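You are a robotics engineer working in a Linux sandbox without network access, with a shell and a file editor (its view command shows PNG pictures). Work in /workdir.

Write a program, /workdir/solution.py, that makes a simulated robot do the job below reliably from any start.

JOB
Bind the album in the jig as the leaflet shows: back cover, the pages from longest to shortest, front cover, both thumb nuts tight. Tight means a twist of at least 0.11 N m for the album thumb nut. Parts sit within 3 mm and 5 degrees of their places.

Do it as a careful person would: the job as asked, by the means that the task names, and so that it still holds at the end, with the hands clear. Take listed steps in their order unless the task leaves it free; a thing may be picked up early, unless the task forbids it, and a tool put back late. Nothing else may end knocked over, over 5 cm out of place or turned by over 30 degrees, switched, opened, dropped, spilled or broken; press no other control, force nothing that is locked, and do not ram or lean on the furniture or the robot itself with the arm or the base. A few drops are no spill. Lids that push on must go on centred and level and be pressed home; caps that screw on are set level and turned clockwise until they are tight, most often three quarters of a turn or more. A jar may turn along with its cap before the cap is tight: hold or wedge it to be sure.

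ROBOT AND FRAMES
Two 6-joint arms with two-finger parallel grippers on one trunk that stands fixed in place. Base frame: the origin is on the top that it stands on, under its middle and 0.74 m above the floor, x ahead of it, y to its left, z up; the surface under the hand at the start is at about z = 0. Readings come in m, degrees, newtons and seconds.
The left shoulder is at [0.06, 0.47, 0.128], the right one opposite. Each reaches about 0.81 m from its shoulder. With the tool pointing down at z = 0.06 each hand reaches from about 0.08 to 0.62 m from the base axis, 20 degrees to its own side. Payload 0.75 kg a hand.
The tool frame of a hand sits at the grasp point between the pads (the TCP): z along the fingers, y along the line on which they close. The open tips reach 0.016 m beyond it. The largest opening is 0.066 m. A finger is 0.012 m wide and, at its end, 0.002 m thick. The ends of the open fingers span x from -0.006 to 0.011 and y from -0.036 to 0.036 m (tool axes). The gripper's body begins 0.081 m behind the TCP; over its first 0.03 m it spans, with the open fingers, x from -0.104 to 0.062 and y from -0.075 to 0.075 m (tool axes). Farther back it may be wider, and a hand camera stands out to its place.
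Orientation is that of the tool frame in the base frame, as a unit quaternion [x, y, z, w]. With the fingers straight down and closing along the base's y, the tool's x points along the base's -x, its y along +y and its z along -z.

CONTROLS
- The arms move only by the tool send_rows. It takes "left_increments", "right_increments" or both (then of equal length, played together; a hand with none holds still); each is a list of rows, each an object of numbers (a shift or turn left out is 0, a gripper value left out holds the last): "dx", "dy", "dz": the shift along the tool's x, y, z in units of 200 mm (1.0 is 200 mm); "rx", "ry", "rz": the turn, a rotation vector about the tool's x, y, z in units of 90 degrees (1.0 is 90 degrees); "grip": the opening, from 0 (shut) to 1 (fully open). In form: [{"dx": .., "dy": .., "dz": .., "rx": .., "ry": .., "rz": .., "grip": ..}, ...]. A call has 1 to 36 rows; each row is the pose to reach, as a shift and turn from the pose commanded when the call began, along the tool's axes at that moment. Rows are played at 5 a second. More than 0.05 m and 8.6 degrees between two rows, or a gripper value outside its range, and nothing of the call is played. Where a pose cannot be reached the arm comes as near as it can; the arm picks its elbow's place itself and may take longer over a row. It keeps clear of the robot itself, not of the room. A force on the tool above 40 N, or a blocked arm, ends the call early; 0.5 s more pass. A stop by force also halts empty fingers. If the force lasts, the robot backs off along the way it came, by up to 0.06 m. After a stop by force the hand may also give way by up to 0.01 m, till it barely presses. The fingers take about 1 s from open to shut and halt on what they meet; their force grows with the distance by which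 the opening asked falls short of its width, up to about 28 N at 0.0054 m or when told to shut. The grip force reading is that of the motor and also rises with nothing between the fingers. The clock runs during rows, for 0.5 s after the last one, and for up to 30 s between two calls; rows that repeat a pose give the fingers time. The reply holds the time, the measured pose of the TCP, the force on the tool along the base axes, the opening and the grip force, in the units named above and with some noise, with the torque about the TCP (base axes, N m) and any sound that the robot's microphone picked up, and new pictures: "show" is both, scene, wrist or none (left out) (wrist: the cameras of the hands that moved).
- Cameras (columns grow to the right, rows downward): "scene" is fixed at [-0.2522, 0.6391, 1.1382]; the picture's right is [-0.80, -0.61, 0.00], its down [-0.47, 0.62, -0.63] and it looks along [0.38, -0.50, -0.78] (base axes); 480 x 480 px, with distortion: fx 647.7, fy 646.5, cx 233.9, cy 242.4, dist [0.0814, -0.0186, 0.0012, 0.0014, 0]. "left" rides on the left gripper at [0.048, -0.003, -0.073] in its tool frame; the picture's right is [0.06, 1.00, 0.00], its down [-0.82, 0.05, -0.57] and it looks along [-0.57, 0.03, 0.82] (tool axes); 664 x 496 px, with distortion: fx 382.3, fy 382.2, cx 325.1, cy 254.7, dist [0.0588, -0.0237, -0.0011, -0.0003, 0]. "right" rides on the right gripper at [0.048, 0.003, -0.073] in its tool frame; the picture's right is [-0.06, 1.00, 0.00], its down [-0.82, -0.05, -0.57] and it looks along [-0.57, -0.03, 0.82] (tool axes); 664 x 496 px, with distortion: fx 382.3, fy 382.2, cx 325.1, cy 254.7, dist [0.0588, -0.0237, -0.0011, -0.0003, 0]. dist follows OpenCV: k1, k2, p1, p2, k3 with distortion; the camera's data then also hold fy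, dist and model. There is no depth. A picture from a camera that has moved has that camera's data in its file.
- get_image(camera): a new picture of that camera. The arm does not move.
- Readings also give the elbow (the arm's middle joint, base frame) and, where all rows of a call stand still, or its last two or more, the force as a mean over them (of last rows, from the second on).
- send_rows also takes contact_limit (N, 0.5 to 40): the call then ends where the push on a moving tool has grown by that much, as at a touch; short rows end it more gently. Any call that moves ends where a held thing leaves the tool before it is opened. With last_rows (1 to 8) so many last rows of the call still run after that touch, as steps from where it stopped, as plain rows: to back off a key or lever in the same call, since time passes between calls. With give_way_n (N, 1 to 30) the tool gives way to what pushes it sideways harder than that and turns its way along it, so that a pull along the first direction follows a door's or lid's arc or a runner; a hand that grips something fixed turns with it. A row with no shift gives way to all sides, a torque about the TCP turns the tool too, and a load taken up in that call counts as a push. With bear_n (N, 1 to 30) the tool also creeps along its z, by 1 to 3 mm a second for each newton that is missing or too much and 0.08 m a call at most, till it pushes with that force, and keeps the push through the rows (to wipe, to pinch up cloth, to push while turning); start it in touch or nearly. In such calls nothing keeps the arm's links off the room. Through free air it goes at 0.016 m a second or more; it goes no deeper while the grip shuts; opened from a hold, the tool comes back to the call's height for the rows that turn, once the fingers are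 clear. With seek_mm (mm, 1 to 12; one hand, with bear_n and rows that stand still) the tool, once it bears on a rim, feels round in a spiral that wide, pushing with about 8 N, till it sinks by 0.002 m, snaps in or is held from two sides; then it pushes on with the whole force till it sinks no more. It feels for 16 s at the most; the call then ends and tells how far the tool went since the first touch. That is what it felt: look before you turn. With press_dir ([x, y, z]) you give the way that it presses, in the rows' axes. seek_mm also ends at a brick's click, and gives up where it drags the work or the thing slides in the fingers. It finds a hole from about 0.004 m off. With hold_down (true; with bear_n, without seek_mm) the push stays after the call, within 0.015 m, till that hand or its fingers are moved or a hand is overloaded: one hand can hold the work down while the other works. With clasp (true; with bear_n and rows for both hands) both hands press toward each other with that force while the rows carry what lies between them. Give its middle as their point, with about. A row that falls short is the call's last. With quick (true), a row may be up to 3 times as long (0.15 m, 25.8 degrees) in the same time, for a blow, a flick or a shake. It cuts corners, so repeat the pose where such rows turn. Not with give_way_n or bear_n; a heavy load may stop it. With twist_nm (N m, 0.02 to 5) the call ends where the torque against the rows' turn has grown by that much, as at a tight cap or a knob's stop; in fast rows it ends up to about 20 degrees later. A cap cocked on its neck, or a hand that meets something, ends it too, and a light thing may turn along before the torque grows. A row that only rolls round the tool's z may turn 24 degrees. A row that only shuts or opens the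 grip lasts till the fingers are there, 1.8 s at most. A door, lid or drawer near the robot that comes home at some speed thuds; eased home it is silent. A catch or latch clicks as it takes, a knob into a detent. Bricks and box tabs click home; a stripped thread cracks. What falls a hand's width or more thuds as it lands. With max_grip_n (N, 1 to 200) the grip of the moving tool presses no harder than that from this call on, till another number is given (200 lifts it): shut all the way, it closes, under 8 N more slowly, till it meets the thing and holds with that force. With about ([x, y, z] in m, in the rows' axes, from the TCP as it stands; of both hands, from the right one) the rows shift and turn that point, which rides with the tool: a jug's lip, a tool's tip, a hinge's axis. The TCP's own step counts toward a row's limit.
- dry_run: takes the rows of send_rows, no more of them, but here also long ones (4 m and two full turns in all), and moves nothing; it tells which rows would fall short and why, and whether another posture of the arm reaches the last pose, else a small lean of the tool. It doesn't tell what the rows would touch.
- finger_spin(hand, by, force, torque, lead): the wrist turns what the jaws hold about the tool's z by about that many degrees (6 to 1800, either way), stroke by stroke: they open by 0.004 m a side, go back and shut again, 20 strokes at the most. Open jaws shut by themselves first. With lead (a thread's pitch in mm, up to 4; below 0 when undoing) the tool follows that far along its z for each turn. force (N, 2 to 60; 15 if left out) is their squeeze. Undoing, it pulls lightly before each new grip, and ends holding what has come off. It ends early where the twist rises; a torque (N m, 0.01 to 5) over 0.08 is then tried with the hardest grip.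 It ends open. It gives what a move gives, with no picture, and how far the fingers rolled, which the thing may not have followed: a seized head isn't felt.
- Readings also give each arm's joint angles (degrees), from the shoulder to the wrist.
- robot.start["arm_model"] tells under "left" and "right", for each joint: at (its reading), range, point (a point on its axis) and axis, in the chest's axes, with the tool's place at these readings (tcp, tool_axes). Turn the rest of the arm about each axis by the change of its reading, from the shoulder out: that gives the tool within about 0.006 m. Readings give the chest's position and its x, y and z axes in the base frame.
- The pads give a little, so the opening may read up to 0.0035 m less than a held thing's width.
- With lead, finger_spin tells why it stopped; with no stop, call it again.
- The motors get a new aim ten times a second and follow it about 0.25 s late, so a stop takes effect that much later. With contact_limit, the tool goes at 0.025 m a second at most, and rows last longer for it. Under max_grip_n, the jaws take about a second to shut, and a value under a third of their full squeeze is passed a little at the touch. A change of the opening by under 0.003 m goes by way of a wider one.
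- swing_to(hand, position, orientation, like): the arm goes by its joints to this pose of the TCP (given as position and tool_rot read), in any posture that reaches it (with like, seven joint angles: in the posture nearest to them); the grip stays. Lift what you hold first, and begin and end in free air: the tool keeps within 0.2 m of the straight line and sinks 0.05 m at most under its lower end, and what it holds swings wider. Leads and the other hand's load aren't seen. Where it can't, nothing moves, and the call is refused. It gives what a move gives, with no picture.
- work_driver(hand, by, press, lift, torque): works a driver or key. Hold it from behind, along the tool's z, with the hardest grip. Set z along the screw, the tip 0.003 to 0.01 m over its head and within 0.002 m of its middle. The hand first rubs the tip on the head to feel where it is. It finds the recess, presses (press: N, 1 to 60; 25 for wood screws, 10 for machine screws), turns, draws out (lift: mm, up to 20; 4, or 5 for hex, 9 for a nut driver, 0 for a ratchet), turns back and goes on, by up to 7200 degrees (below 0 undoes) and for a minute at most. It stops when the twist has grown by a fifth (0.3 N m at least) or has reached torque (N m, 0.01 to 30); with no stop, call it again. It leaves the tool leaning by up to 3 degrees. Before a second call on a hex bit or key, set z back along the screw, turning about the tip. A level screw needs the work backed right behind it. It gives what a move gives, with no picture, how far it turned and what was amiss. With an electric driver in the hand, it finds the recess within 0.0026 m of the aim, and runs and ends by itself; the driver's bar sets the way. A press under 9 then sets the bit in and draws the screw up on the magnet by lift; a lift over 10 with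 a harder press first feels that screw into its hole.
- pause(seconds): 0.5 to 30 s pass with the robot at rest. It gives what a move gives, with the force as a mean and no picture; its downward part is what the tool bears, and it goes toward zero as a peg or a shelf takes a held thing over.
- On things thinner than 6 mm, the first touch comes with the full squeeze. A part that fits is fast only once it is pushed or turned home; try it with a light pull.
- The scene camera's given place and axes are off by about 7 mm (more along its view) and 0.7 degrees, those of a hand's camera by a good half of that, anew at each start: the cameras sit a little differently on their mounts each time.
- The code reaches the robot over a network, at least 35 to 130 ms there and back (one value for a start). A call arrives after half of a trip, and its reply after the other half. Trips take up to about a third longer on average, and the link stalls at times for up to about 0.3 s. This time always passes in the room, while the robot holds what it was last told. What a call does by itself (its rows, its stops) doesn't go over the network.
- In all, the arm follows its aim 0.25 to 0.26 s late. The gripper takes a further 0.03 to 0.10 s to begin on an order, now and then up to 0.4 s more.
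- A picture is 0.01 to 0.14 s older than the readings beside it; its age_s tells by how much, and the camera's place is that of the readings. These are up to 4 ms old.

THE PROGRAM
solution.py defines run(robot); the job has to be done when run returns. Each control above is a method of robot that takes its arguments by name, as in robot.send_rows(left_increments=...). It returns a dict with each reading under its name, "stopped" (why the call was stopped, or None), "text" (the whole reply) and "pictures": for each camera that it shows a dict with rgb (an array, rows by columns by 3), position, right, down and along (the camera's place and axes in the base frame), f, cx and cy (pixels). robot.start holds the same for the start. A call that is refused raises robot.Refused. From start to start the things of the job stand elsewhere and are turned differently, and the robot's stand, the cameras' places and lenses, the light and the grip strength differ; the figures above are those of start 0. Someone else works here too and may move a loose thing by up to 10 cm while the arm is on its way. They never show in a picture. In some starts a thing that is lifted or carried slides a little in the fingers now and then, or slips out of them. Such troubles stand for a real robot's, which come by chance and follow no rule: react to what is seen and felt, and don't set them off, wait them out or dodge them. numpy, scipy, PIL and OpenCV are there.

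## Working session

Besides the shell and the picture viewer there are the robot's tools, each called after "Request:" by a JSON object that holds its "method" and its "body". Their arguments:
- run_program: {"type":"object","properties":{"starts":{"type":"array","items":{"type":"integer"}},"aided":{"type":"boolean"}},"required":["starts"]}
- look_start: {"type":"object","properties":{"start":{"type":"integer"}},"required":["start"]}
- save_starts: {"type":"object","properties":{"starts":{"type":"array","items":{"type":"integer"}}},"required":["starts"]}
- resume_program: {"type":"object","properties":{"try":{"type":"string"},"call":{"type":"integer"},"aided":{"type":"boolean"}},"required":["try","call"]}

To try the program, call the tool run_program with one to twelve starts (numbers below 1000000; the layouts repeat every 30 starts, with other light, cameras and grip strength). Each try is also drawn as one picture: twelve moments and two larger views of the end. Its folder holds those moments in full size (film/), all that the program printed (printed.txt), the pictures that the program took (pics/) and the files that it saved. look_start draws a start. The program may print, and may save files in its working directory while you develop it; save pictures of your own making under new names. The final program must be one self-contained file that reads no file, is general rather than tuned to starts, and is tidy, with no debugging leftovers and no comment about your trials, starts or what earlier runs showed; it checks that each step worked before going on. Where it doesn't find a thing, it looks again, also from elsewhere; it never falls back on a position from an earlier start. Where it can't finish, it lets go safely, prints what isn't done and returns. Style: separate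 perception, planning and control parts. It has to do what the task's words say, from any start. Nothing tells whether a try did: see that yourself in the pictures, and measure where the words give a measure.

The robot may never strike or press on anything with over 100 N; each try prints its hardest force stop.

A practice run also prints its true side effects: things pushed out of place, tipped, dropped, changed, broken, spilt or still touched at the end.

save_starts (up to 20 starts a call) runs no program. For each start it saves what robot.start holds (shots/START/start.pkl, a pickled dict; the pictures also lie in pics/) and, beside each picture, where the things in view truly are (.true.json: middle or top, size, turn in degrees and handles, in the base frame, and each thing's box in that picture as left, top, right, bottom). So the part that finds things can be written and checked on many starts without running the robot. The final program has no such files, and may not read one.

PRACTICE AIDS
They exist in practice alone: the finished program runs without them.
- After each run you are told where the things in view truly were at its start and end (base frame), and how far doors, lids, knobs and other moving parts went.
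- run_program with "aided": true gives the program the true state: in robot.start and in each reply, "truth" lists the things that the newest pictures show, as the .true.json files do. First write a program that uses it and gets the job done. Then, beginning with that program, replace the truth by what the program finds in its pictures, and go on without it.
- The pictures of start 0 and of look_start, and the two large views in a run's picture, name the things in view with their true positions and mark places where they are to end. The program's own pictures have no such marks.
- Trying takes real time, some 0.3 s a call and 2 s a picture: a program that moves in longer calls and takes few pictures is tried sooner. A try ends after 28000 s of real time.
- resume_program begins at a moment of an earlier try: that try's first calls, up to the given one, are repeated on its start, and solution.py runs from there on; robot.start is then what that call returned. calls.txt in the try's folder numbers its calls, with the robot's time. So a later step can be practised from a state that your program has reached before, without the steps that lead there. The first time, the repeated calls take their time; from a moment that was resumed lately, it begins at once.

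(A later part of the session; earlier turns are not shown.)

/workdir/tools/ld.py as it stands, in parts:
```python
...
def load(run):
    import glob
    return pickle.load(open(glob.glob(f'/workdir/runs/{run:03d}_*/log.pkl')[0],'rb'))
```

View /workdir/view/m.png

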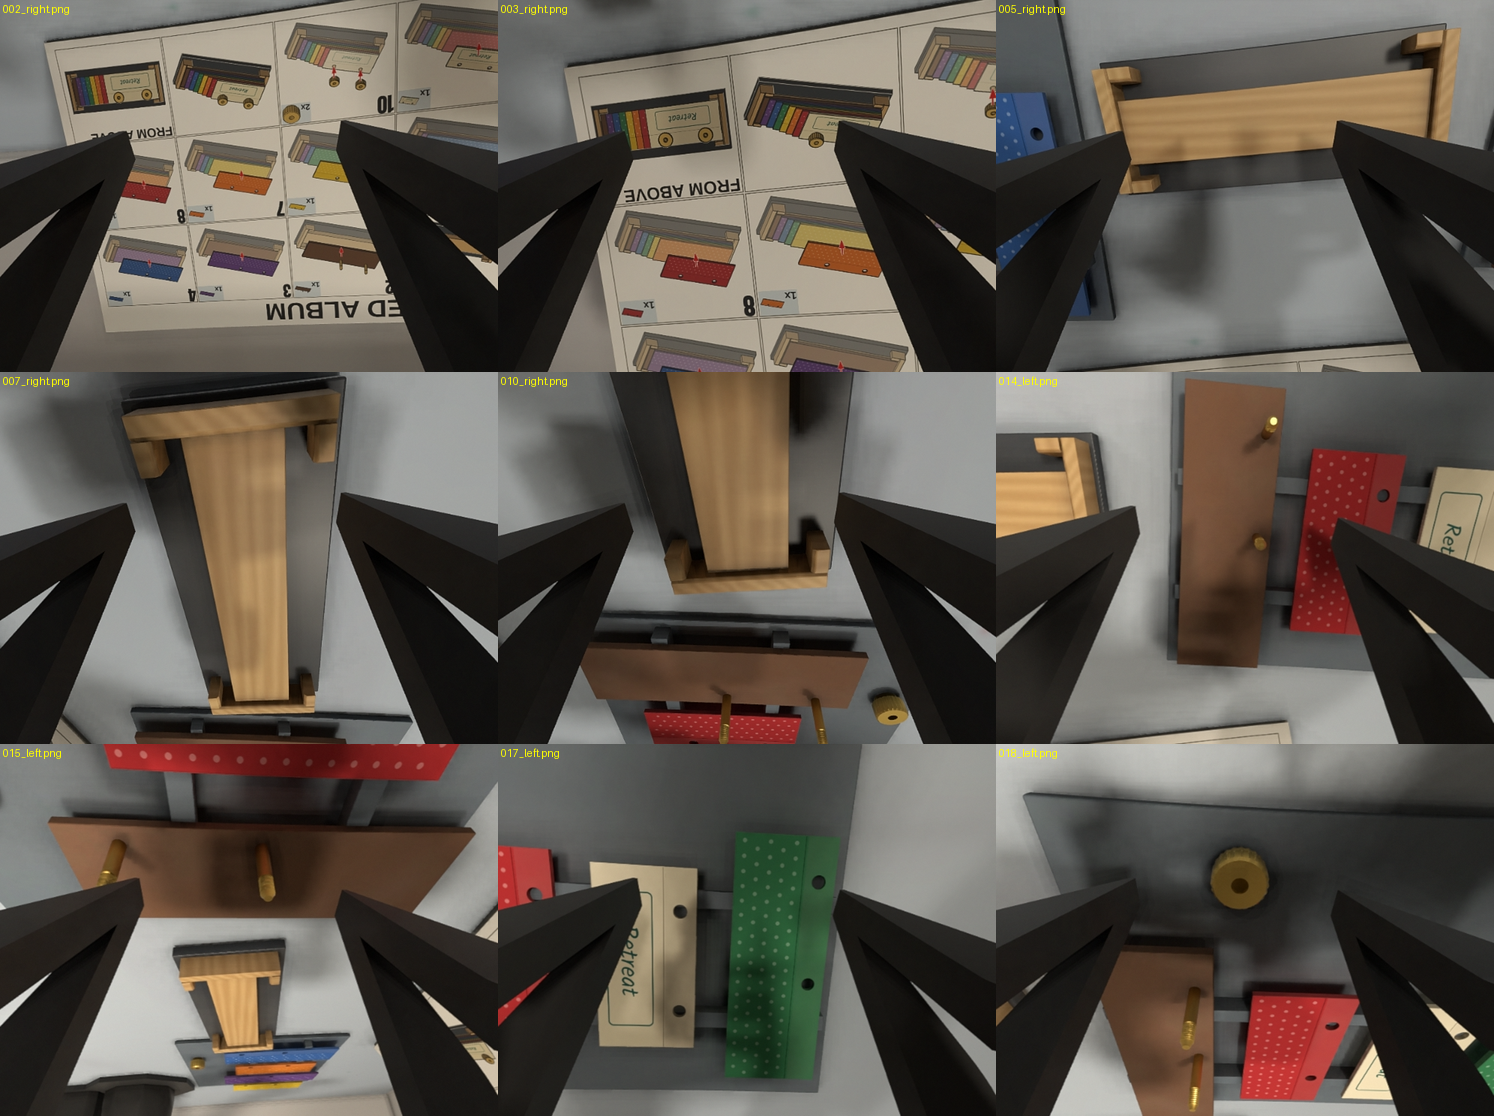

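View /workdir/runs/005_start19/film.png

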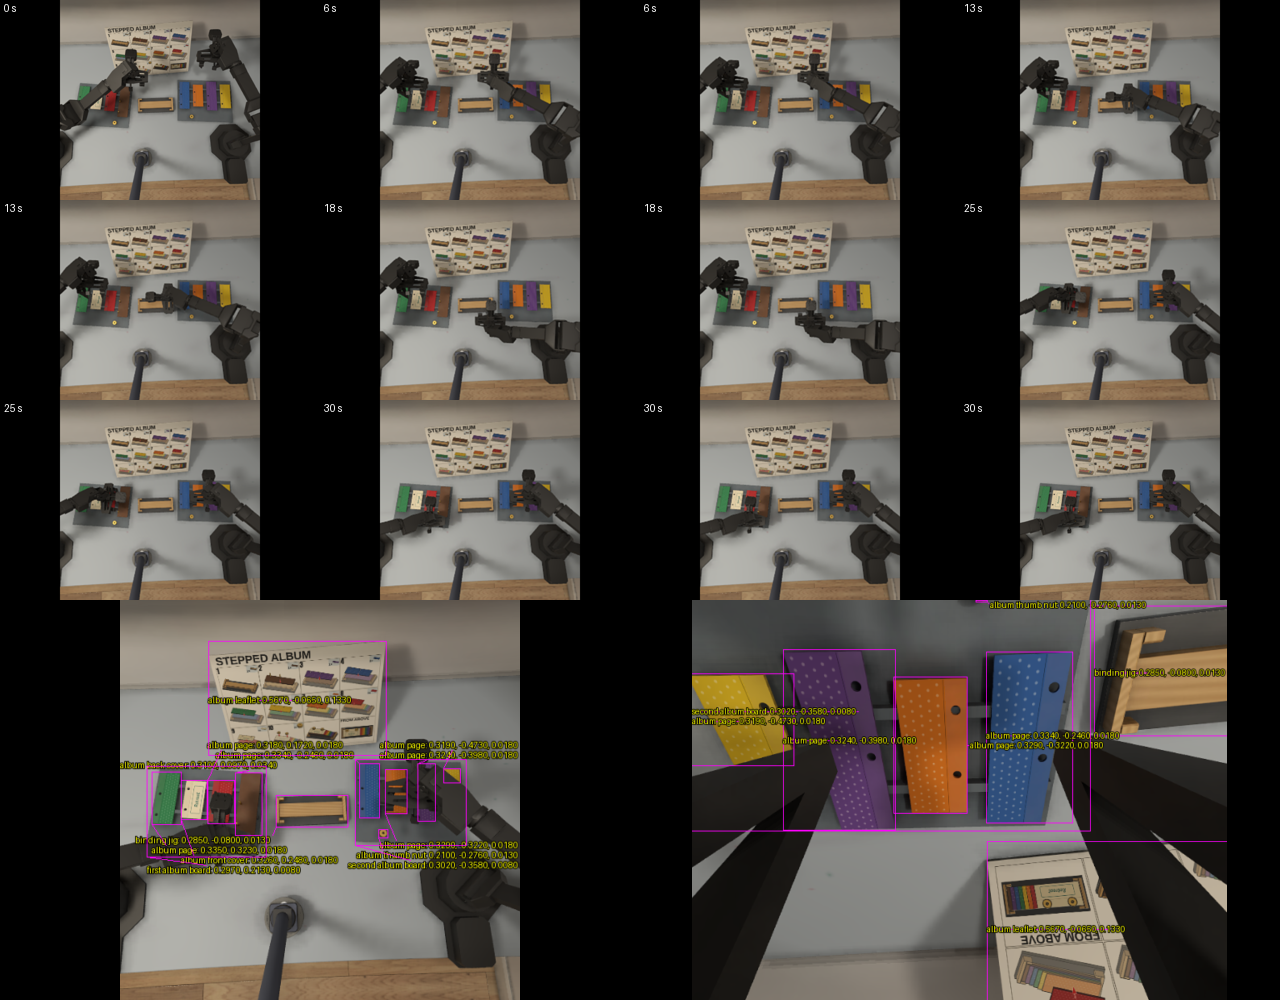

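```bash
cd /workdir; cat tools/col.py; python3 - <<'E'
import json,glob
for s in range(30):
    T={}
    for f in glob.glob(f'shots/{s}/pics/*.true.json'):
        for t in json.load(open(f))['things']: T.setdefault(t['name'],t)
    j=T['binding jig'];l=T.get('album leaflet');a=T['first album board'];b=T['second album board']
    print(s,j['centre'][:2],j['yaw'],'| L',l['centre'][:2],l['yaw'],'|',a['centre'][:2],a['yaw'],b['centre'][:2],b['yaw'])
E
```

```text
import numpy as np,cv2,json,pickle
from PIL import Image
np.set_printoptions(linewidth=200,suppress=True,precision=2)
def lc(c):
    l=np.log(c+4.0); return np.stack([(l[...,0]-l[...,2])/np.sqrt(2),(l[...,0]+l[...,2]-2*l[...,1])/np.sqrt(6)],-1)
import matplotlib; matplotlib.use('Agg'); import matplotlib.pyplot as plt
fig,ax=plt.subplots(1,2,figsize=(16,8)); W=[]
for s in range(30):
    d=pickle.load(open(f'shots/{s}/start.pkl','rb'))
    for h in('left','right'):
        im=cv2.blur(d['pictures'][h]['rgb'],(3,3)).astype(np.float32)[:215]; c=lc(im)
        m=(im.mean(-1)>70)&(np.linalg.norm(c,axis=-1)<0.2)
        w=np.median(c[m],0); W.append(np.r_[w,np.median(im.mean(-1)[m])])
        px=im[::7,::7].reshape(-1,3); k=px.max(1)>50; px=px[k]; cc=lc(px)-w
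        ax[0].scatter(cc[:,0],cc[:,1],c=px/255,s=1)
        ax[1].scatter(np.degrees(np.arctan2(cc[:,1],cc[:,0])),np.linalg.norm(cc,axis=1),c=px/255,s=1)
ax[0].grid();ax[1].grid();plt.tight_layout();plt.savefig('view/m.png',dpi=85)
W=np.array(W);print(W.mean(0),W.std(0),W.min(0),W.max(0))
0 [0.299, -0.035] 132.0 | L [0.564, -0.035] -90.0 | [0.297, 0.254] -91.0 [0.292, -0.31] -88.0
1 [0.285, -0.08] -90.0 | L [0.569, -0.062] -92.0 | [0.285, 0.213] -88.0 [0.305, -0.379] -100.0
2 [0.335, 0.07] -90.0 | L [0.627, 0.058] -92.0 | [0.336, 0.358] -93.0 [0.353, -0.227] -93.0
3 [0.266, 0.134] 0.0 | L [0.581, 0.08] -89.0 | [0.303, 0.363] -90.0 [0.292, -0.202] -93.0
4 [0.235, 0.02] -90.0 | L [0.533, 0.038] -89.0 | [0.261, 0.307] -81.0 [0.259, -0.283] -85.0
5 [0.285, -0.03] -90.0 | L [0.583, -0.024] -90.0 | [0.305, 0.259] -85.0 [0.29, -0.323] -102.0
6 [0.285, -0.08] -90.0 | L [0.566, -0.081] -90.0 | [0.321, 0.205] -91.0 [0.307, -0.358] -85.0
7 [0.235, 0.02] -90.0 | L [0.536, 0.006] -89.0 | [0.248, 0.306] -86.0 [0.236, -0.258] -86.0
8 [0.335, -0.03] -90.0 | L [0.625, -0.03] -90.0 | [0.335, 0.244] -91.0 [0.364, -0.336] -92.0
9 [0.304, -0.087] -54.0 | L [0.585, -0.086] -89.0 | [0.317, 0.224] -89.0 [0.305, -0.371] -94.0
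10 [0.271, -0.016] -124.0 | L [0.58, -0.036] -92.0 | [0.309, 0.273] -82.0 [0.32, -0.334] -95.0
11 [0.354, -0.04] 5.0 | L [0.627, -0.064] -88.0 | [0.366, 0.213] -92.0 [0.362, -0.38] -96.0
12 [0.285, -0.03] -90.0 | L [0.578, -0.051] -88.0 | [0.308, 0.276] -98.0 [0.285, -0.319] -94.0
13 [0.298, -0.012] -19.0 | L [0.582, -0.049] -88.0 | [0.319, 0.25] -87.0 [0.307, -0.314] -99.0
14 [0.285, -0.03] -90.0 | L [0.582, -0.027] -88.0 | [0.302, 0.276] -100.0 [0.286, -0.326] -82.0
15 [0.335, -0.08] -90.0 | L [0.613, -0.069] -87.0 | [0.337, 0.209] -98.0 [0.334, -0.358] -89.0
16 [0.285, -0.03] -90.0 | L [0.581, -0.01] -89.0 | [0.311, 0.272] -102.0 [0.302, -0.334] -107.0
17 [0.283, 0.037] -173.0 | L [0.575, -0.027] -92.0 | [0.284, 0.266] -92.0 [0.282, -0.312] -87.0
18 [0.335, 0.07] -90.0 | L [0.635, 0.052] -91.0 | [0.339, 0.346] -92.0 [0.332, -0.218] -102.0
19 [0.285, -0.08] -90.0 | L [0.567, -0.065] -87.0 | [0.297, 0.213] -96.0 [0.302, -0.358] -94.0
20 [0.235, 0.02] -90.0 | L [0.526, 0.04] -94.0 | [0.256, 0.299] -85.0 [0.263, -0.289] -84.0
21 [0.285, -0.08] -90.0 | L [0.566, -0.064] -88.0 | [0.281, 0.214] -87.0 [0.311, -0.359] -86.0
22 [0.252, -0.09] 148.0 | L [0.529, -0.075] -88.0 | [0.235, 0.206] -96.0 [0.253, -0.352] -90.0
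23 [0.326, -0.035] -57.0 | L [0.623, -0.042] -89.0 | [0.342, 0.272] -96.0 [0.358, -0.33] -81.0
24 [0.235, 0.048] 170.0 | L [0.534, 0.023] -91.0 | [0.266, 0.289] -84.0 [0.245, -0.254] -89.0
25 [0.285, -0.03] -90.0 | L [0.571, -0.036] -90.0 | [0.283, 0.243] -88.0 [0.283, -0.322] -81.0
26 [0.335, 0.07] -90.0 | L [0.615, 0.082] -92.0 | [0.332, 0.36] -95.0 [0.362, -0.215] -86.0
27 [0.285, -0.03] -90.0 | L [0.575, -0.014] -93.0 | [0.286, 0.263] -96.0 [0.309, -0.33] -94.0
28 [0.335, -0.03] -90.0 | L [0.62, -0.031] -87.0 | [0.364, 0.248] -92.0 [0.333, -0.307] -91.0
29 [0.232, -0.043] -27.0 | L [0.527, -0.071] -90.0 | [0.25, 0.214] -88.0 [0.268, -0.359] -96.0
```

```bash
cd /workdir; cat > tools/col.py <<'E'
import numpy as np,cv2,json,pickle
np.set_printoptions(linewidth=200,suppress=True,precision=2)
def lc(c):
    l=np.log(c+4.0); return np.stack([(l[...,0]-l[...,2])/np.sqrt(2),(l[...,0]+l[...,2]-2*l[...,1])/np.sqrt(6)],-1)
out=np.full((900,1400,3),255,np.uint8); W=[]
def P(c): return int(600+c[0]*400),int(480-c[1]*400)
for a in np.arange(-1.5,2.01,.25):
    cv2.line(out,P((a,-2)),P((a,2)),(220,220,220)); cv2.line(out,P((-2,a)),P((2,a)),(220,220,220))
    cv2.putText(out,'%.2f'%a,P((a,-1)),0,.4,(0,0,0));cv2.putText(out,'%.2f'%a,P((-1.48,a)),0,.4,(0,0,0))
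for s in range(30):
    d=pickle.load(open(f'shots/{s}/start.pkl','rb'))
    for h in('left','right'):
        im=cv2.blur(d['pictures'][h]['rgb'],(3,3)).astype(np.float32)[:215]; c=lc(im)
        m=(im.mean(-1)>70)&(np.linalg.norm(c,axis=-1)<0.2)
        w=np.median(c[m],0); W.append(np.r_[w,np.median(im.mean(-1)[m])])
        sd=np.sqrt(np.maximum(cv2.blur(c*c,(5,5))-cv2.blur(c,(5,5))**2,0).sum(-1))
        px=im[::5,::5].reshape(-1,3); k=(px.max(1)>40)&(sd[::5,::5].ravel()<0.05); px=px[k]; cc=lc(px)-w
        for a,b in zip(cc,px):
            x,y=P(a)
            if 0<=x<1400 and 0<=y<900: out[y,x]=b
cv2.imwrite('view/m.png',out[...,::-1])
W=np.array(W);print(W.mean(0),W.std(0),W.min(0),W.max(0))
E
python3 tools/col.py
```

```text
[  0.01  -0.01 132.73] [ 0.04  0.01 19.19] [-0.16 -0.04 87.67] [  0.16   0.02 175.67]
```

View /workdir/view/m.png

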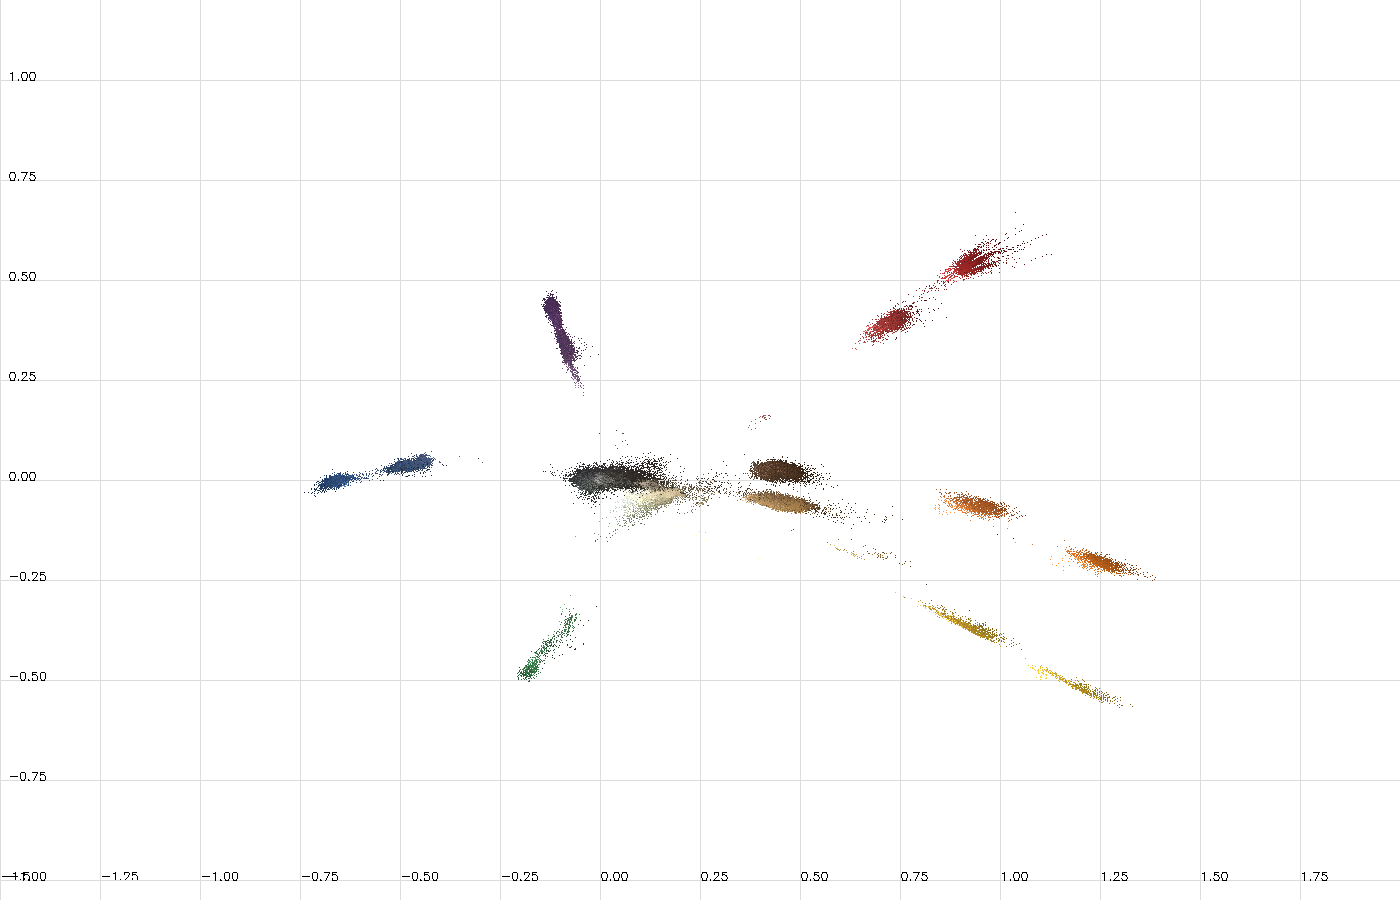

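```bash
cd /workdir; cat tools/ex3.py; cat runs/009_start19/printed.txt | head -40; cat runs/005_start19/pics/007_right.json; python3 - <<'E'
import pickle
L=pickle.load(open('runs/006_start19/log.pkl','rb')); print(len(L), type(L[0]), [type(x) for x in L[0]] if isinstance(L[0],tuple) else list(L[0])[:3])
L=pickle.load(open('runs/005_start19/log.pkl','rb')); print([(x[0],list(x[1]['pictures'])) for x in L])
print(L[3][1]['text'])
E
```

```text
import pickle,time
class Arm:
    def __init__(s,robot,h):
        s.r=robot;s.h=h;s.k=Kinematics(robot.start['arm_model'][h],np.array(robot.start['chest position']))
        s.last=robot.start;s.log=[];s.c=s.q()
    def q(s):
        return s.k.inverse(pose(Rotation.from_quat(s.last[s.h+'_tool_rot']).as_matrix(),s.last[s.h+'_position']))
    def play(s,qs,tag=''):
        A=inv(s.k.forward(s.c));rows=[]
        for q in qs:
            v=unstep(A@s.k.forward(q))
            rows.append(dict(zip(['dx','dy','dz','rx','ry','rz'],map(float,np.r_[v[:3]/0.2,v[3:]/(np.pi/2)]))))
        s.last=s.r.send_rows(**{s.h+'_increments':rows}); s.c=qs[-1].copy(); s.note(tag)
    def note(s,tag): s.log.append((tag,s.last['t'],s.c.copy(),s.q(),s.last))
    def pause(s,t,tag=''): s.last=s.r.pause(seconds=t); s.note(tag)
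    def go(s,T,tag=''):
        A=s.k.forward(s.c);v=unstep(inv(A)@T)
        n=int(max(1,np.ceil(np.linalg.norm(v[:3])/0.04),np.ceil(np.linalg.norm(v[3:])/(8*DEG))))
        s.play([s.k.inverse(A@step(v*f)) for f in np.arange(1,n+1)/n],tag)
def run(robot):
    b=Arm(robot,'left'); b.go(hand_pose((0.3,0.4,0.2),0))
    a=Arm(robot,'right')
    a.go(hand_pose((0.29,0.0,0.1),0.5),'go')
    for t in (0.5,0.5,1,2,4,8): a.pause(t,'p')
    q0=a.c.copy(); s=np.array([1,1,-1,1,1,1.])*DEG
    for d in (2,0,):
        a.play([q0+s*d],'step')
        for t in (0.5,0.5,1,2,4): a.pause(t,'p')
    for d in (0.2,0.4,0.6,0.8,1.0,1.2,1.4,1.2,1.0,0.8,0.6,0.4,0.2,0,-0.2,-0.4):
        a.play([q0+s*d],'ramp')
    for d in (1,0,0.3,0.1):
        a.play([q0+s*(d+x) for x in (1,1,-.8,-.8,.6,.6,-.45,-.45,.3,.3,-.15,-.15,0)],'dither'); a.pause(2,'p')
    for d in (1,0,0.3,0.1):
        a.play([q0+s*(d+x) for x in (1.2,-1.2,1.0,-1.0,.8,-.8,.6,-.6,.4,-.4,.2,-.2,0)],'fastdither'); a.pause(2,'p')
    pickle.dump(a.log,open('log.pkl','wb'))
{"position": [0.2814, -0.1969, 0.1373], "right": [-0.9978, 0.0661, -0.0099], "down": [0.0491, 0.8246, 0.5636], "along": [0.0455, 0.5619, -0.826], "f": 382.3, "cx": 325.1, "cy": 254.7, "fy": 382.2, "dist": [0.0588, -0.0237, -0.0011, -0.0003, 0], "model": "radial", "age_s": 0.024}52 <class 'tuple'> [<class 'str'>, <class 'dict'>, <class 'dict'>]
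[('lboard', ['left']), ('leaf', ['right']), ('leaf2', ['right']), ('jigtop', ['right']), ('jigside', ['right']), ('jigend', ['right']), ('jigend2', ['right']), ('jigend3', ['right']), ('jiglow', ['right']), ('away', []), ('backtop', ['left']), ('backside', ['left']), ('lboard', ['left']), ('nut', ['left'])]
t: 8.0
left_position: [0.3003, 0.2064, 0.1969]
left_tool_rot: [-0.001, 0.976, -0.002, -0.217]
left_ft_force: [4.8, -4.4, -0.2]
left_torque: [0.04, -0.1, 0.08]
left_finger_gap: 0.066
left_grip_force: 0.1
left_joint angles: [39.0, 11.7, 0.0, 84.4, 16.1, 103.2, 40.1]
left_elbow: [0.1523, 0.396, 0.4107]
right_position: [0.2946, -0.1004, 0.1188]
right_tool_rot: [0.004, 0.986, -0.006, -0.168]
right_ft_force: [-5.9, -7.0, -1.8]
right_torque: [0.02, -0.08, -0.05]
right_finger_gap: 0.066
right_grip_force: 0.0
right_joint angles: [51.0, 26.0, 0.0, 76.4, 14.5, 90.6, 50.0]
right_elbow: [0.1772, -0.327, 0.3743]
right joints allow a turn about the tool's z of: [120.0, -220.0]
chest position: [0.0001, -0.0, 0.1278]
chest axes: [[1.0, 0.0, 0.0], [0.0, 1.0, 0.0], [0.0, 0.0, 1.0]]
```

```bash
cd /workdir; cat > src/10_geometry.py <<'E'
import numpy as np
import cv2
from scipy.optimize import least_squares
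from scipy.spatial import ConvexHull
from scipy.spatial.transform import Rotation

MM = 0.001
DEG = np.pi / 180


# ======================================================================================
# Geometry: poses are 4 x 4 matrices (or stacks of them), in metres and radians
# ======================================================================================

inv = np.linalg.inv


def pose(rot=np.eye(3), pos=(0, 0, 0)):
    t = np.zeros(np.broadcast_shapes(np.shape(rot)[:-2], np.shape(pos)[:-1]) + (4, 4))
    t[..., :3, :3], t[..., :3, 3], t[..., 3, 3] = rot, pos, 1
    return t


def shift(x=0.0, y=0.0, z=0.0):
    return pose(pos=(x, y, z))


def turn(axis, angle):
    i, j = {"x": (1, 2), "y": (2, 0), "z": (0, 1)}[axis]
    t = np.zeros(np.shape(angle) + (4, 4)) + np.eye(4)
    t[..., i, i] = t[..., j, j] = np.cos(angle)
    t[..., j, i], t[..., i, j] = np.sin(angle), -np.sin(angle)
    return t


def level(x, y, z, heading):
    return shift(x, y, z) @ turn("z", heading)


def step(v):
    """The pose that is shifted by v[:3] and turned by the rotation vector v[3:]."""
    v = np.array(v, float)
    return pose(Rotation.from_rotvec(v[..., 3:]).as_matrix(), v[..., :3])


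def unstep(t):
    return np.concatenate([t[..., :3, 3], Rotation.from_matrix(t[..., :3, :3].copy()).as_rotvec()], -1)


def apply(t, points):
    return np.asarray(points, float) @ t[:3, :3].T + t[:3, 3]


def unit(v):
    return v / (np.linalg.norm(v, axis=-1, keepdims=True) + 1e-12)


def heading_of(t):
    return np.arctan2(t[1, 0], t[0, 0])


def lean_of(t):
    return np.arccos(np.clip(abs(t[2, 2]), 0, 1))


def wrap(angle):
    return (angle + np.pi) % (2 * np.pi) - np.pi


def distance(a, b):
    return np.linalg.norm(a[:3, 3] - b[:3, 3])


def spread(xy, z, tilt, yaw):
    """Standard deviations of a pose, given in millimetres and degrees."""
    return np.array([xy * MM, xy * MM, z * MM, tilt * DEG, tilt * DEG, yaw * DEG])


def hand_pose(x, y, z, heading, pitch=0.0):
    """Fingers down, the camera facing along the heading; a pitch swings the fingers that way."""
    return level(x, y, z, heading) @ turn("y", np.pi - pitch)


class Kinematics:
    """Closed-form model of one arm, with the link lengths and joint senses of its arm_model."""

    JOINTS = [0, 1, 3, 4, 5, 6]

    def __init__(self, model, chest):
        at = np.array(model["at"])[self.JOINTS] * DEG
        points = np.array(model["point"])[self.JOINTS] + chest
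        axes = np.array(model["axis"])[self.JOINTS]
        tcp = np.array(model["tcp"]) + chest
        for k in range(6):
            back = shift(*points[k]) @ step(np.r_[0, 0, 0, -at[k] * unit(axes[k])]) @ shift(*-points[k])
            points[k + 1:], tcp = apply(back, points[k + 1:]), apply(back, tcp)
            axes[k + 1:] = axes[k + 1:] @ back[:3, :3].T
        self.sense = np.sign(axes[range(6), [2, 1, 1, 2, 1, 2]])
        self.limits = np.array(model["range"])[self.JOINTS] * DEG
        self.shoulder = points[1]
        self.upper = np.hypot(*(points[2] - points[1])[[0, 2]])
        self.crook = np.arctan2(*(points[2] - points[1])[[0, 2]])
        self.fore = np.linalg.norm(points[4] - points[2])
        self.hand = np.linalg.norm(tcp - points[4])

    def forward(self, q):
        a = (q * self.sense).T
        return (shift(*self.shoulder) @ turn("z", a[0]) @ turn("y", a[1] + self.crook) @ shift(z=self.upper)
                @ turn("y", a[2] - self.crook) @ shift(z=self.fore)
                @ turn("z", a[3]) @ turn("y", a[4]) @ turn("z", a[5]) @ shift(z=self.hand))

    def inverse(self, t):
        """The elbow-up joint angles of a pose; beyond the arm's length, those of the stretched arm."""
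        w = t[:3, 3] - self.hand * t[:3, 2] - self.shoulder
        bend = np.arccos(np.clip((w @ w - self.upper ** 2 - self.fore ** 2) / (2 * self.upper * self.fore), -1, 1))
        swing = np.arctan2(w[1], w[0])
        lift = (np.arctan2(np.hypot(w[0], w[1]), w[2]) - self.crook
                - np.arctan2(self.fore * np.sin(bend), self.upper + self.fore * np.cos(bend)))
        r = (turn("z", swing) @ turn("y", lift + bend + self.crook)).T @ t
        wrist = [np.arctan2(r[1, 2], r[0, 2]), np.arccos(np.clip(r[2, 2], -1, 1)), np.arctan2(r[2, 1], -r[2, 0])]
        return np.r_[swing, lift, bend + self.crook, wrist] * self.sense
E
cat > src/20_things.py <<'E'


# ======================================================================================
# The things of the job. Each has its origin in the middle of its underside.
# ======================================================================================

SHEETS = [("back cover", "brown", 176 * MM), ("purple page", "purple", 168 * MM), ("blue page", "blue", 158 * MM),
          ("green page", "green", 148 * MM), ("yellow page", "gold", 138 * MM), ("orange page", "orange", 128 * MM),
          ("red page", "red", 118 * MM), ("front cover", "cream", 108 * MM)]
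SHEET_WIDTH, SHEET_THICKNESS = 56 * MM, 3 * MM
HOLES_FROM_END, HOLES_FROM_MIDDLE, HOLE_RADIUS = (24 * MM, 84 * MM), 18 * MM, 4 * MM
POST_RADIUS, POST_TOP = 3 * MM, 35 * MM
NUT_RADIUS, NUT_HEIGHT, NUT_BORE = 11 * MM, 14 * MM, 3 * MM
BED_TOP, RAIL_TOP, BOARD_TOP = 22.7 * MM, 16 * MM, 6 * MM


class Solid:
    """A convex body of one material."""

    def __init__(self, material, points):
        self.material, self.points = material, np.array(points, float)
        self.planes = np.unique(ConvexHull(self.points).equations.round(9), axis=0)

    def moved(self, t):
        return Solid(self.material, apply(t, self.points))

    def hit(self, origins, directions):
        """How far along each ray the body begins; infinite where the ray misses it."""
        slope = directions @ self.planes[:, :3].T
        height = origins @ self.planes[:, :3].T + self.planes[:, 3]
        along = -height / np.where(slope == 0, 1e-12, slope)
        enter = np.where(slope < 0, along, -np.inf).max(-1)
        leave = np.where(slope >= 0, along, np.inf).min(-1)
        return np.where((enter < leave) & (enter > 0), enter, np.inf)


def block(material, xs, ys, zs):
    return Solid(material, [(x, y, z) for x in xs for y in ys for z in zs])


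def circle(x, y, z, radius, count=32):
    angles = np.arange(count) * 2 * np.pi / count
    return np.c_[x + radius * np.cos(angles), y + radius * np.sin(angles), np.full(count, z)]


class Thing:
    """Solids, and the holes (x, y, z, radius) in their top faces. Its pose is None while it is not found."""

    def __init__(self, name, solids, holes=(), is_round=False):
        self.name, self.solids, self.holes, self.is_round = name, list(solids), list(holes), is_round
        self.pose = None
        self.posts = []

    def corners(self):
        return np.vstack([solid.points for solid in self.solids])


def make_sheet(name, material, length):
    plate = block(material, (-length / 2, length / 2), (-SHEET_WIDTH / 2, SHEET_WIDTH / 2), (0, SHEET_THICKNESS))
    sheet = Thing(name, [plate])
    for x in np.array(HOLES_FROM_END) - length / 2:
        y = HOLES_FROM_MIDDLE
        if name == "back cover":
            rings = ((SHEET_THICKNESS, POST_RADIUS), (POST_TOP - 3 * MM, POST_RADIUS), (POST_TOP, POST_RADIUS / 2))
            sheet.solids.append(Solid("gold", np.vstack([circle(x, y, z, r, 12) for z, r in rings])))
            sheet.posts.append((x, y, POST_TOP))
        else:
            sheet.holes.append((x, y, SHEET_THICKNESS, HOLE_RADIUS))
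    return sheet


def make_nut(name):
    body = Solid("gold", np.vstack([circle(0, 0, z, NUT_RADIUS) for z in (0, NUT_HEIGHT)]))
    return Thing(name, [body], [(0, 0, NUT_HEIGHT, NUT_BORE)], is_round=True)


def make_jig():
    def piece(material, *spans):
        return block(material, *(np.array(spans) * MM))

    solids = [piece("grey", (-100, 100), (-42, 42), (0, 9)), piece("wood", (-89, 89), (-19, 19), (9, BED_TOP / MM))]
    for end in (-1, 1):
        solids.append(piece("wood", (89 * end, 97.4 * end), (-36, 36), (9, 27)))
        solids += [piece("wood", (76.5 * end, 89 * end), (28.6 * side, 36 * side), (9, 27)) for side in (-1, 1)]
    return Thing("jig", solids)
E
cat > src/30_perception.py <<'E'


# ======================================================================================
# Perception: materials by colour, things by their shape, poses by their outlines
# ======================================================================================

# The two ends of each material's range of tints (warmth, purpleness), after white balance.
TINTS = {"grey": ((-0.05, 0.0), (0.03, 0.0)), "cream": ((0.13, -0.04), (0.19, -0.04)),
         "brown": ((0.40, 0.025), (0.55, 0.025)), "wood": ((0.38, -0.05), (0.55, -0.075)),
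         "purple": ((-0.08, 0.30), (-0.12, 0.44)), "blue": ((-0.45, 0.04), (-0.68, 0.0)),
         "green": ((-0.08, -0.35), (-0.18, -0.48)), "gold": ((0.60, -0.17), (1.25, -0.54)),
         "orange": ((0.92, -0.06), (1.30, -0.22)), "red": ((0.68, 0.36), (0.97, 0.56))}
MATERIALS = list(TINTS)
UNSEEN = -1

# A finger's outline in the tool frame, y counted from its pad: back edge, tip, front edge.
FINGER = np.array([(14.45, 13.6, -10.35), (8.4, 0.8, 19.4), (8.1, 0, 17.05), (-0.9, -0.1, 16.8),
                   (-17.9, 4.6, -30.35)]) * MM


def tint_of(rgb):
    r, g, b = np.moveaxis(np.log(rgb + 4.0), -1, 0)
    return np.stack([(r - b) / np.sqrt(2), (r + b - 2 * g) / np.sqrt(6)], -1)


def tint_table():
    """The nearest material for every tint, in steps of 0.01 from -2."""
    grid = np.stack(np.meshgrid(*[np.arange(400) * 0.01 - 2] * 2, indexing="ij"), -1) * (1, 2)
    gaps = []
    for a, b in np.array(list(TINTS.values())) * (1, 2):
        along = np.clip((grid - a) @ (b - a) / ((b - a) @ (b - a)), 0, 1)
        gaps.append(np.linalg.norm(grid - a - along[..., None] * (b - a), axis=-1))
    return np.argmin(gaps, 0).astype(np.int16)


TINT_TABLE = tint_table()


def finger_outline(gap, side):
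    return (FINGER + (0, gap / 2, 0)) * (1, side, 1)


class View:
    """One picture of a hand's camera, without its distortion."""

    def __init__(self, picture):
        self.lens = np.array([[picture["f"], 0, picture["cx"]], [0, picture["fy"], picture["cy"]], [0, 0, 1]])
        self.rgb = cv2.undistort(picture["rgb"], self.lens, np.array(picture["dist"])).astype(np.float32)
        self.labels = None

    def white(self):
        """The tint and the brightness of the bare table."""
        tint, light = tint_of(self.rgb), self.rgb.mean(-1)
        plain = (np.linalg.norm(tint, axis=-1) < 0.25) & (light > 50)
        plain &= light > np.median(light[plain])
        return np.r_[np.median(tint[plain], 0), np.median(light[plain])]

    def sort_materials(self, white, tool, gap):
        """Gives each pixel its material, but for the fingers; tool is their pose in the camera's frame."""
        smooth = cv2.GaussianBlur(self.rgb, (0, 0), 0.7)
        cell = np.clip((tint_of(smooth) - white[:2] + 2.005) * 100, 0, 399).astype(int)
        labels = TINT_TABLE[cell[..., 0], cell[..., 1]]
        grey, cream = MATERIALS.index("grey"), MATERIALS.index("cream")
        light = smooth.mean(-1) / white[2]
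        labels[(labels == cream) & (light < 0.5) | (smooth.max(-1) < 0.16 * white[2])] = grey
        labels[(labels == grey) & (light > 1.4)] = cream
        hidden = np.ones(labels.shape, np.uint8)
        hidden[6:-6, 6:-6] = 0
        for side in (-1, 1):
            p = self.project(apply(tool, finger_outline(gap, side)))
            far = [p[3] + 900 * unit(p[4] - p[3]), p[1] + 900 * unit(p[0] - p[1])]
            edge = np.vstack([p[1:4], far]).round().astype(np.int32)
            cv2.fillPoly(hidden, [edge], 1)
            cv2.polylines(hidden, [edge], True, 1, 7)
        self.labels = np.where(hidden, UNSEEN, labels).astype(np.int16)

    def project(self, points):
        pixels = points @ self.lens.T
        return pixels[..., :2] / np.maximum(pixels[..., 2:], 1e-4)

    def rays(self, pixels):
        return np.concatenate([pixels, np.ones_like(pixels[..., :1])], -1) @ inv(self.lens).T

    def colours_at(self, pixels):
        return cv2.remap(self.rgb, pixels.astype(np.float32), None, cv2.INTER_LINEAR)

    def labels_at(self, pixels):
        column, row = np.moveaxis(np.clip(pixels.round(), 0, np.array(self.labels.shape[::-1]) - 1).astype(int), -1, 0)
        return self.labels[row, column]


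def cast(placed, origins, directions):
    """Depth, material and number of the first thing that each ray meets; placed lists (thing, pose)."""
    depth = np.full(np.broadcast_shapes(np.shape(origins), np.shape(directions))[:-1], np.inf)
    material, owner = np.zeros(depth.shape, int), np.full(depth.shape, -1)
    for number, (thing, at) in enumerate(placed):
        start, way = apply(inv(at), origins), directions @ at[:3, :3]
        for solid in thing.solids:
            along = solid.hit(start, way)
            first = along < depth
            depth[first], material[first], owner[first] = along[first], MATERIALS.index(solid.material), number
    return depth, material, owner


def silhouette(view, solid, at):
    """Points along the edge of a solid as the camera sees it, and the way that the edge runs there."""
    p = apply(at, solid.points)
    near = 10 * MM
    front, behind = p[p[:, 2] > near], p[p[:, 2] <= near]
    if len(front) < 3:
        return np.zeros((0, 3)), np.zeros((0, 3))
    a, b = front[:, None], behind[None]
    p = np.vstack([front, (a + (b - a) * (near - a[..., 2:]) / (b[..., 2:] - a[..., 2:])).reshape(-1, 3)])
    hull = p[cv2.convexHull(view.project(p).astype(np.float32), returnPoints=False)[:, 0]]
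    points, ways = [], []
    for a, b in zip(hull, np.roll(hull, -1, 0)):
        count = max(1, int(np.linalg.norm(b - a) / max(1.5 * MM, (a[2] + b[2]) / 150)))
        points += [a + (b - a) * (k + 0.5) / count for k in range(count)]
        ways += [unit(b - a)] * count
    return np.array(points), np.array(ways)


def edge_normals(view, points, ways):
    pixels = view.project(points)
    along = unit(view.project(points + 0.1 * MM * ways) - pixels)
    return pixels, np.c_[along[:, 1], -along[:, 0]]


def outline(view, thing, at, others):
    """The places where the thing should stand out from another material: points, pixels, normals, material."""
    parts = [silhouette(view, solid, at) + (solid.material,) for solid in thing.solids if solid.material != "grey"]
    points = np.vstack([p for p, _, _ in parts])
    material = np.concatenate([np.full(len(p), MATERIALS.index(m)) for p, _, m in parts])
    pixels, normals = edge_normals(view, points, np.vstack([w for _, w, _ in parts]))
    sides = pixels + np.array([-0.3, -2.5, 0.3, 2.5])[:, None, None] * normals
    depth, seen, owner = cast([(thing, at)] + others, np.zeros(3), view.rays(sides))
    keep = ((owner[:2] == 0) & (seen[:2] == material) & (seen[2:] != material)).all(0)
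    keep &= (abs(depth[0] - points[:, 2]) < 4 * MM) & (view.labels_at(sides) != UNSEEN).all(0)
    return apply(inv(at), points[keep]), pixels[keep], normals[keep], material[keep]


def profiles(pixels, normals, reach):
    """Three lines of pixels across each edge, in half-pixel steps."""
    across = np.arange(-reach, reach + 0.1, 0.5)
    lines = pixels[:, None] + normals[:, None] * across[:, None]
    return across, [lines + k * normals[:, None, ::-1] * (1, -1) for k in (-1, 0, 1)]


def slopes_of(view, lines):
    colours = sum(view.colours_at(line) for line in lines) / len(lines)
    return np.gradient(colours, axis=1)


def peak_near(across, strength, middle, half_width):
    window = np.clip(middle[:, None] + np.arange(-half_width, half_width + 1), 0, len(across) - 1)
    weight = np.take_along_axis(np.maximum(strength, 0), window, 1) ** 3 + 1e-9
    return (weight * across[window]).sum(1) / weight.sum(1)


def find_edges(view, pixels, normals, material, reach):
    """How far out along each normal the material ends, and whether it clearly does."""
    across, lines = profiles(pixels, normals, reach + 3)
    labels = np.array([view.labels_at(line) for line in lines])
    own = (labels == material[:, None]).mean(0)
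    foreign = ((labels != material[:, None]) & (labels != UNSEEN)).mean(0)
    inside, outside = [np.cumsum(np.c_[np.zeros(len(pixels)), share], 1) for share in (own, foreign)]
    k = np.arange(6, len(across) - 6)
    clear = (inside[:, k - 1] - inside[:, k - 6] + outside[:, k + 7] - outside[:, k + 2]) / 5 - 1
    best = np.argmax(clear - 0.1 * abs(across[k]) / reach, 1)
    strength = np.linalg.norm(slopes_of(view, lines), axis=-1)
    window = k[best][:, None] + np.arange(-4, 5)
    steepest = k[best] - 4 + np.take_along_axis(strength, window, 1).argmax(1)
    return peak_near(across, strength, steepest, 3), clear.max(1) > 0.5


def find_rims(view, thing, at, others, reach):
    """The rims of a thing's holes, where its top face turns dark: points, pixels found, normals."""
    local = np.vstack([circle(*hole, 16) for hole in thing.holes])
    ways = np.tile(np.roll(circle(0, 0, 0, 1, 16), -4, 0), (len(thing.holes), 1)) @ at[:3, :3].T
    points = apply(at, local)
    pixels, normals = edge_normals(view, points, ways)
    across, lines = profiles(pixels, normals, reach + 1.5)
    darkening = slopes_of(view, lines).sum(-1)
    steepest = 3 + darkening[:, 3:-3].argmax(1)
    keep = (darkening.max(1) > 8) & (view.labels_at(lines[1]) != UNSEEN).all(1)
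    keep &= cast(others, np.zeros(3), view.rays(pixels))[0] > points[:, 2] - 1 * MM
    found = pixels + normals * peak_near(across, darkening, steepest, 3)[:, None]
    return local[keep], found[keep], normals[keep]


def pose_slopes(view, at, points, normals):
    """How each point moves along its normal when the thing takes a small step in its own frame."""
    seen = apply(at, points)
    pixels = view.project(seen)
    pull = (np.c_[normals, -(normals * pixels).sum(1)] @ view.lens / seen[:, 2:]) @ at[:3, :3]
    return pixels, np.c_[pull, np.cross(points, pull)]


class Fit:
    """A thing's pose in the camera's frame, drawn from an expected pose onto its outline in the picture."""

    EDGE_ERROR, INDEPENDENT_EDGES = 0.35, 20

    def __init__(self, view, thing, expected, doubt, others=(), reaches=(12, 6, 3, 2)):
        self.at, self.share, self.count = expected, 0.0, 0
        for reach in reaches:
            points, pixels, normals, material = outline(view, thing, self.at, list(others))
            if len(points) < 12:
                self.share = 0.0
                return
            offsets, clear = find_edges(view, pixels, normals, material, reach)
            edges = points[clear], (pixels + normals * offsets[:, None])[clear], normals[clear]
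            if reach <= 3 and thing.holes:
                rims = find_rims(view, thing, self.at, list(others), reach)
                edges = [np.vstack(pair) for pair in zip(edges, rims)]
            errors = self.draw(view, expected, doubt, *edges, max(0.6, reach / 4))
            self.count = int((abs(errors[:clear.sum()]) < 1.5).sum())
            self.share = self.count / len(points)

    def draw(self, view, expected, doubt, points, found, normals, scale):
        weight = 1 / (self.EDGE_ERROR ** 2 * max(1, len(points) / self.INDEPENDENT_EDGES))
        for loosen in (4, 3, 2, 1.5, 1, 1):
            pixels, slopes = pose_slopes(view, self.at, points, normals)
            errors = ((found - pixels) * normals).sum(1)
            weighted = slopes.T * weight / (1 + (errors / (scale * loosen)) ** 2) ** 2
            self.information, self.pull = weighted @ slopes, weighted @ errors
            self.linearised = self.at
            back = unstep(inv(self.at) @ expected) / doubt ** 2
            self.at = self.at @ step(np.linalg.solve(self.information + np.diag(doubt ** -2), self.pull + back))
        self.doubt = np.sqrt(np.diag(inv(self.information + np.diag(doubt ** -2))))
        return errors


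def fit_fingers(shots, mount):
    """The camera's place on the hand, from the fingers' dark outlines in (view, gap) pairs."""
    stretches = ((1, 0, 0.05, 0.7), (3, 2, 0.15, 0.85), (4, 3, 0.3, 0.97))
    tool = inv(mount)
    for reach in (30, 20, 8, 4, 3):
        edges = []
        for view, gap in shots:
            for side in (-1, 1):
                p = finger_outline(gap, side)
                points = np.array([p[a] + (p[b] - p[a]) * f for a, b, *span in stretches
                                   for f in np.linspace(*span, 14)])
                ways = np.repeat([unit(p[b] - p[a]) * side for a, b, *_ in stretches], 14, 0)
                pixels, normals = edge_normals(view, apply(tool, points), ways @ tool[:3, :3].T)
                across, lines = profiles(pixels, normals, reach + 2)
                light = sum(view.colours_at(line) for line in lines).max(-1) / len(lines)
                rise = np.where(light[:, :-4] < 85, light[:, 4:] - light[:, :-4], 0)
                found = pixels + normals * peak_near(across[2:-2], rise, rise.argmax(1), 2)[:, None]
                keep = (rise.max(1) > 25) & ((found > 8) & (found < np.array(view.rgb.shape[1::-1]) - 8)).all(1)
                edges.append((view, points[keep], found[keep], normals[keep]))

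        def errors(offset):
            return np.concatenate([((view.project(apply(shift(*offset) @ inv(mount), points)) - found) * normals).sum(1)
                                   for view, points, found, normals in edges] + [offset / (4 * MM)])

        offset = least_squares(errors, (tool - inv(mount))[:3, 3], loss="cauchy", f_scale=max(0.5, reach / 6),
                               x_scale=MM).x
        tool = shift(*offset) @ inv(mount)
    return inv(tool)


WORK_AREA, MAP_CELL = np.array([(-0.02, -0.66), (0.52, 0.66)]), 2 * MM


def map_points(height):
    x, y = np.meshgrid(*[np.arange(low, high, MAP_CELL) for low, high in WORK_AREA.T], indexing="ij")
    return np.stack([x, y, np.full(x.shape, height)], -1)


def search(view, camera, thing, floor, count=2):
    """The level poses at which the thing's shape, seen from above, best matches the picture's materials."""
    radius = np.linalg.norm(thing.corners()[:, :2], axis=1).max() + 8 * MM
    cells = int(radius / MAP_CELL)
    span = np.arange(-cells, cells + 1) * MAP_CELL
    above = np.stack(list(np.meshgrid(span, span, indexing="ij")) + [np.ones((len(span),) * 2)], -1)
    depth, shape, _ = cast([(thing, np.eye(4))], above, np.array([0, 0, -1.0]))
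    seen = apply(inv(camera), map_points(floor + 1 - np.median(depth[shape > 0])))
    labels = np.where(seen[..., 2] > 20 * MM, view.labels_at(view.project(seen)), UNSEEN)
    materials = np.unique(shape[shape > 0])
    rows, columns = np.nonzero(cv2.blur(np.isin(labels, materials).astype(np.float32), (5, 5)) > 0.7)
    if len(rows) == 0:
        return []
    top, left = max(0, rows.min() - cells), max(0, columns.min() - cells)
    labels = labels[top:rows.max() + cells + 1, left:columns.max() + cells + 1]
    border = (cv2.dilate((shape > 0).astype(np.uint8), np.ones((7, 7))) > 0) & (shape == 0)
    layers = [(labels == m, 1.5 * (shape == m) - 1.5 * border) for m in materials]
    layers.append((labels != UNSEEN, -0.5 * (shape > 0)))
    headings = [0] if thing.is_round else np.arange(0, 360 if len(materials) > 2 else 180, 5)
    scores = []
    for heading in headings:
        spin = cv2.getRotationMatrix2D((cells, cells), heading, 1)
        scores.append(sum(cv2.filter2D(image.astype(np.float32), -1,
                                       cv2.warpAffine(kernel.astype(np.float32), spin, kernel.shape),
                                       borderType=cv2.BORDER_CONSTANT) for image, kernel in layers))
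    scores, found = np.array(scores) / (shape > 0).sum(), []
    for _ in range(count):
        k, row, column = np.unravel_index(scores.argmax(), scores.shape)
        if scores[k, row, column] > 0.3:
            x, y = WORK_AREA[0] + MAP_CELL * np.array([top + row, left + column])
            found.append((scores[k, row, column], level(x, y, floor, headings[k] * DEG)))
        scores[:, max(0, row - 12):row + 13, max(0, column - 12):column + 13] = 0
    return found


def marks_shown(view, sheet, at):
    """How plainly a sheet's holes or posts appear where this pose puts them, from 0 to 1."""
    if sheet.posts:
        points = [np.linspace((x, y, 12 * MM), (x, y, z - 2 * MM), 8) for x, y, z in sheet.posts]
    else:
        points = [circle(x, y, z / 2, radius / 3, 8) for x, y, z, radius in sheet.holes]
    labels = view.labels_at(view.project(apply(at, np.vstack(points))))
    if sheet.posts:
        return np.mean(labels == MATERIALS.index("gold"))
    return np.mean((labels != UNSEEN) & (labels != MATERIALS.index(sheet.solids[0].material)))
E
cat > tools/lib.py <<'E'
import os; os.environ['OMP_NUM_THREADS']=os.environ['OPENBLAS_NUM_THREADS']='1'
import glob,pickle,json,time
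for _f in sorted(glob.glob('/workdir/src/*.py')): exec(compile(open(_f).read(),_f,'exec'))
np.set_printoptions(linewidth=200,suppress=True,precision=2)
def reading(r,h): return pose(Rotation.from_quat(r[h+'_tool_rot']).as_matrix(),r[h+'_position'])
def campose(p): return pose(Rotation.from_matrix(np.array([p['right'],p['down'],p['along']]).T).as_matrix(),p['position'])
PAL=np.array([(110,110,110),(255,240,200),(110,60,30),(220,170,100),(140,50,180),(40,80,220),(30,160,60),(255,220,0),(255,120,0),(220,20,20),(0,0,0)],np.uint8)
def labimg(v): return PAL[v.labels]
def save(name,ims,cols,sc=1):
    h=max(i.shape[0] for i in ims);w=max(i.shape[1] for i in ims);o=np.zeros((h*((len(ims)+cols-1)//cols),w*cols,3),np.uint8)
    for k,i in enumerate(ims): o[k//cols*h:k//cols*h+i.shape[0],k%cols*w:k%cols*w+i.shape[1]]=i
    cv2.imwrite(name,cv2.resize(o,None,fx=sc,fy=sc,interpolation=cv2.INTER_AREA)[...,::-1])
def overlay(v,items,im=None):
    im=np.ascontiguousarray(v.rgb.astype(np.uint8)) if im is None else im
    for th,at,oth in items:
        P,px,n,m=outline(v,th,at,oth)
        if not len(P): continue
        o,ok=find_edges(v,px,n,m,2)
        for a,k,e in zip(px,ok,o): cv2.circle(im,tuple((a*16).round().astype(int)),20,(0,255,255) if k and abs(e)<1.5 else (255,0,255),-1,cv2.LINE_AA,4)
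        if th.holes:
            for a in find_rims(v,th,at,oth,2)[1]: cv2.circle(im,tuple((a*16).round().astype(int)),14,(255,255,255),-1,cv2.LINE_AA,4)
    return im
E
cat > tools/t2.py <<'E'
exec(open('/workdir/tools/lib.py').read())
ims=[]
for run,idx in(('005_start19',(3,5,10,11,12,13)),('006_start2',(3,30,12,40))):
    L=pickle.load(open(f'runs/{run}/log.pkl','rb'))
    for h in('left','right'):
        R=[x[1] for x in L if h in x[1]['pictures']]
        V=[View(r['pictures'][h]) for r in R]
        W=np.array([v.white() for v in V]); print(run,h,np.median(W,0),W.std(0))
        M0=inv(reading(R[0],h))@campose(R[0]['pictures'][h]); t=time.time()
        M=fit_fingers([(v,r[h+'_finger_gap']) for v,r in zip(V[:3],R)],M0); print((M-M0)[:3,3]*1000,time.time()-t)
        for i in idx:
            r=L[i][1]
            if h in r['pictures']:
                v=View(r['pictures'][h]); v.sort_materials(np.median(W,0),inv(M),r[h+'_finger_gap']); ims+=[v.rgb.astype(np.uint8),labimg(v)]
save('view/m.png',ims,4,0.55)
E
python3 tools/t2.py
```

```text
005_start19 left [  0.02  -0.01 162.  ] [ 0.    0.   11.66]
[0.93 2.49 3.97] 0.08590888977050781
005_start19 right [  0.    -0.01 149.83] [ 0.05  0.   11.44]
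[-5.66  4.31  5.24] 0.07863855361938477
006_start2 left [  0.05  -0.02 156.33] [0.01 0.   9.97]
[4.21 5.47 8.52] 0.10092425346374512
006_start2 right [ -0.01  -0.02 150.33] [0.   0.   8.54]
[ 4.37  1.03 -1.86] 0.0693213939666748
```

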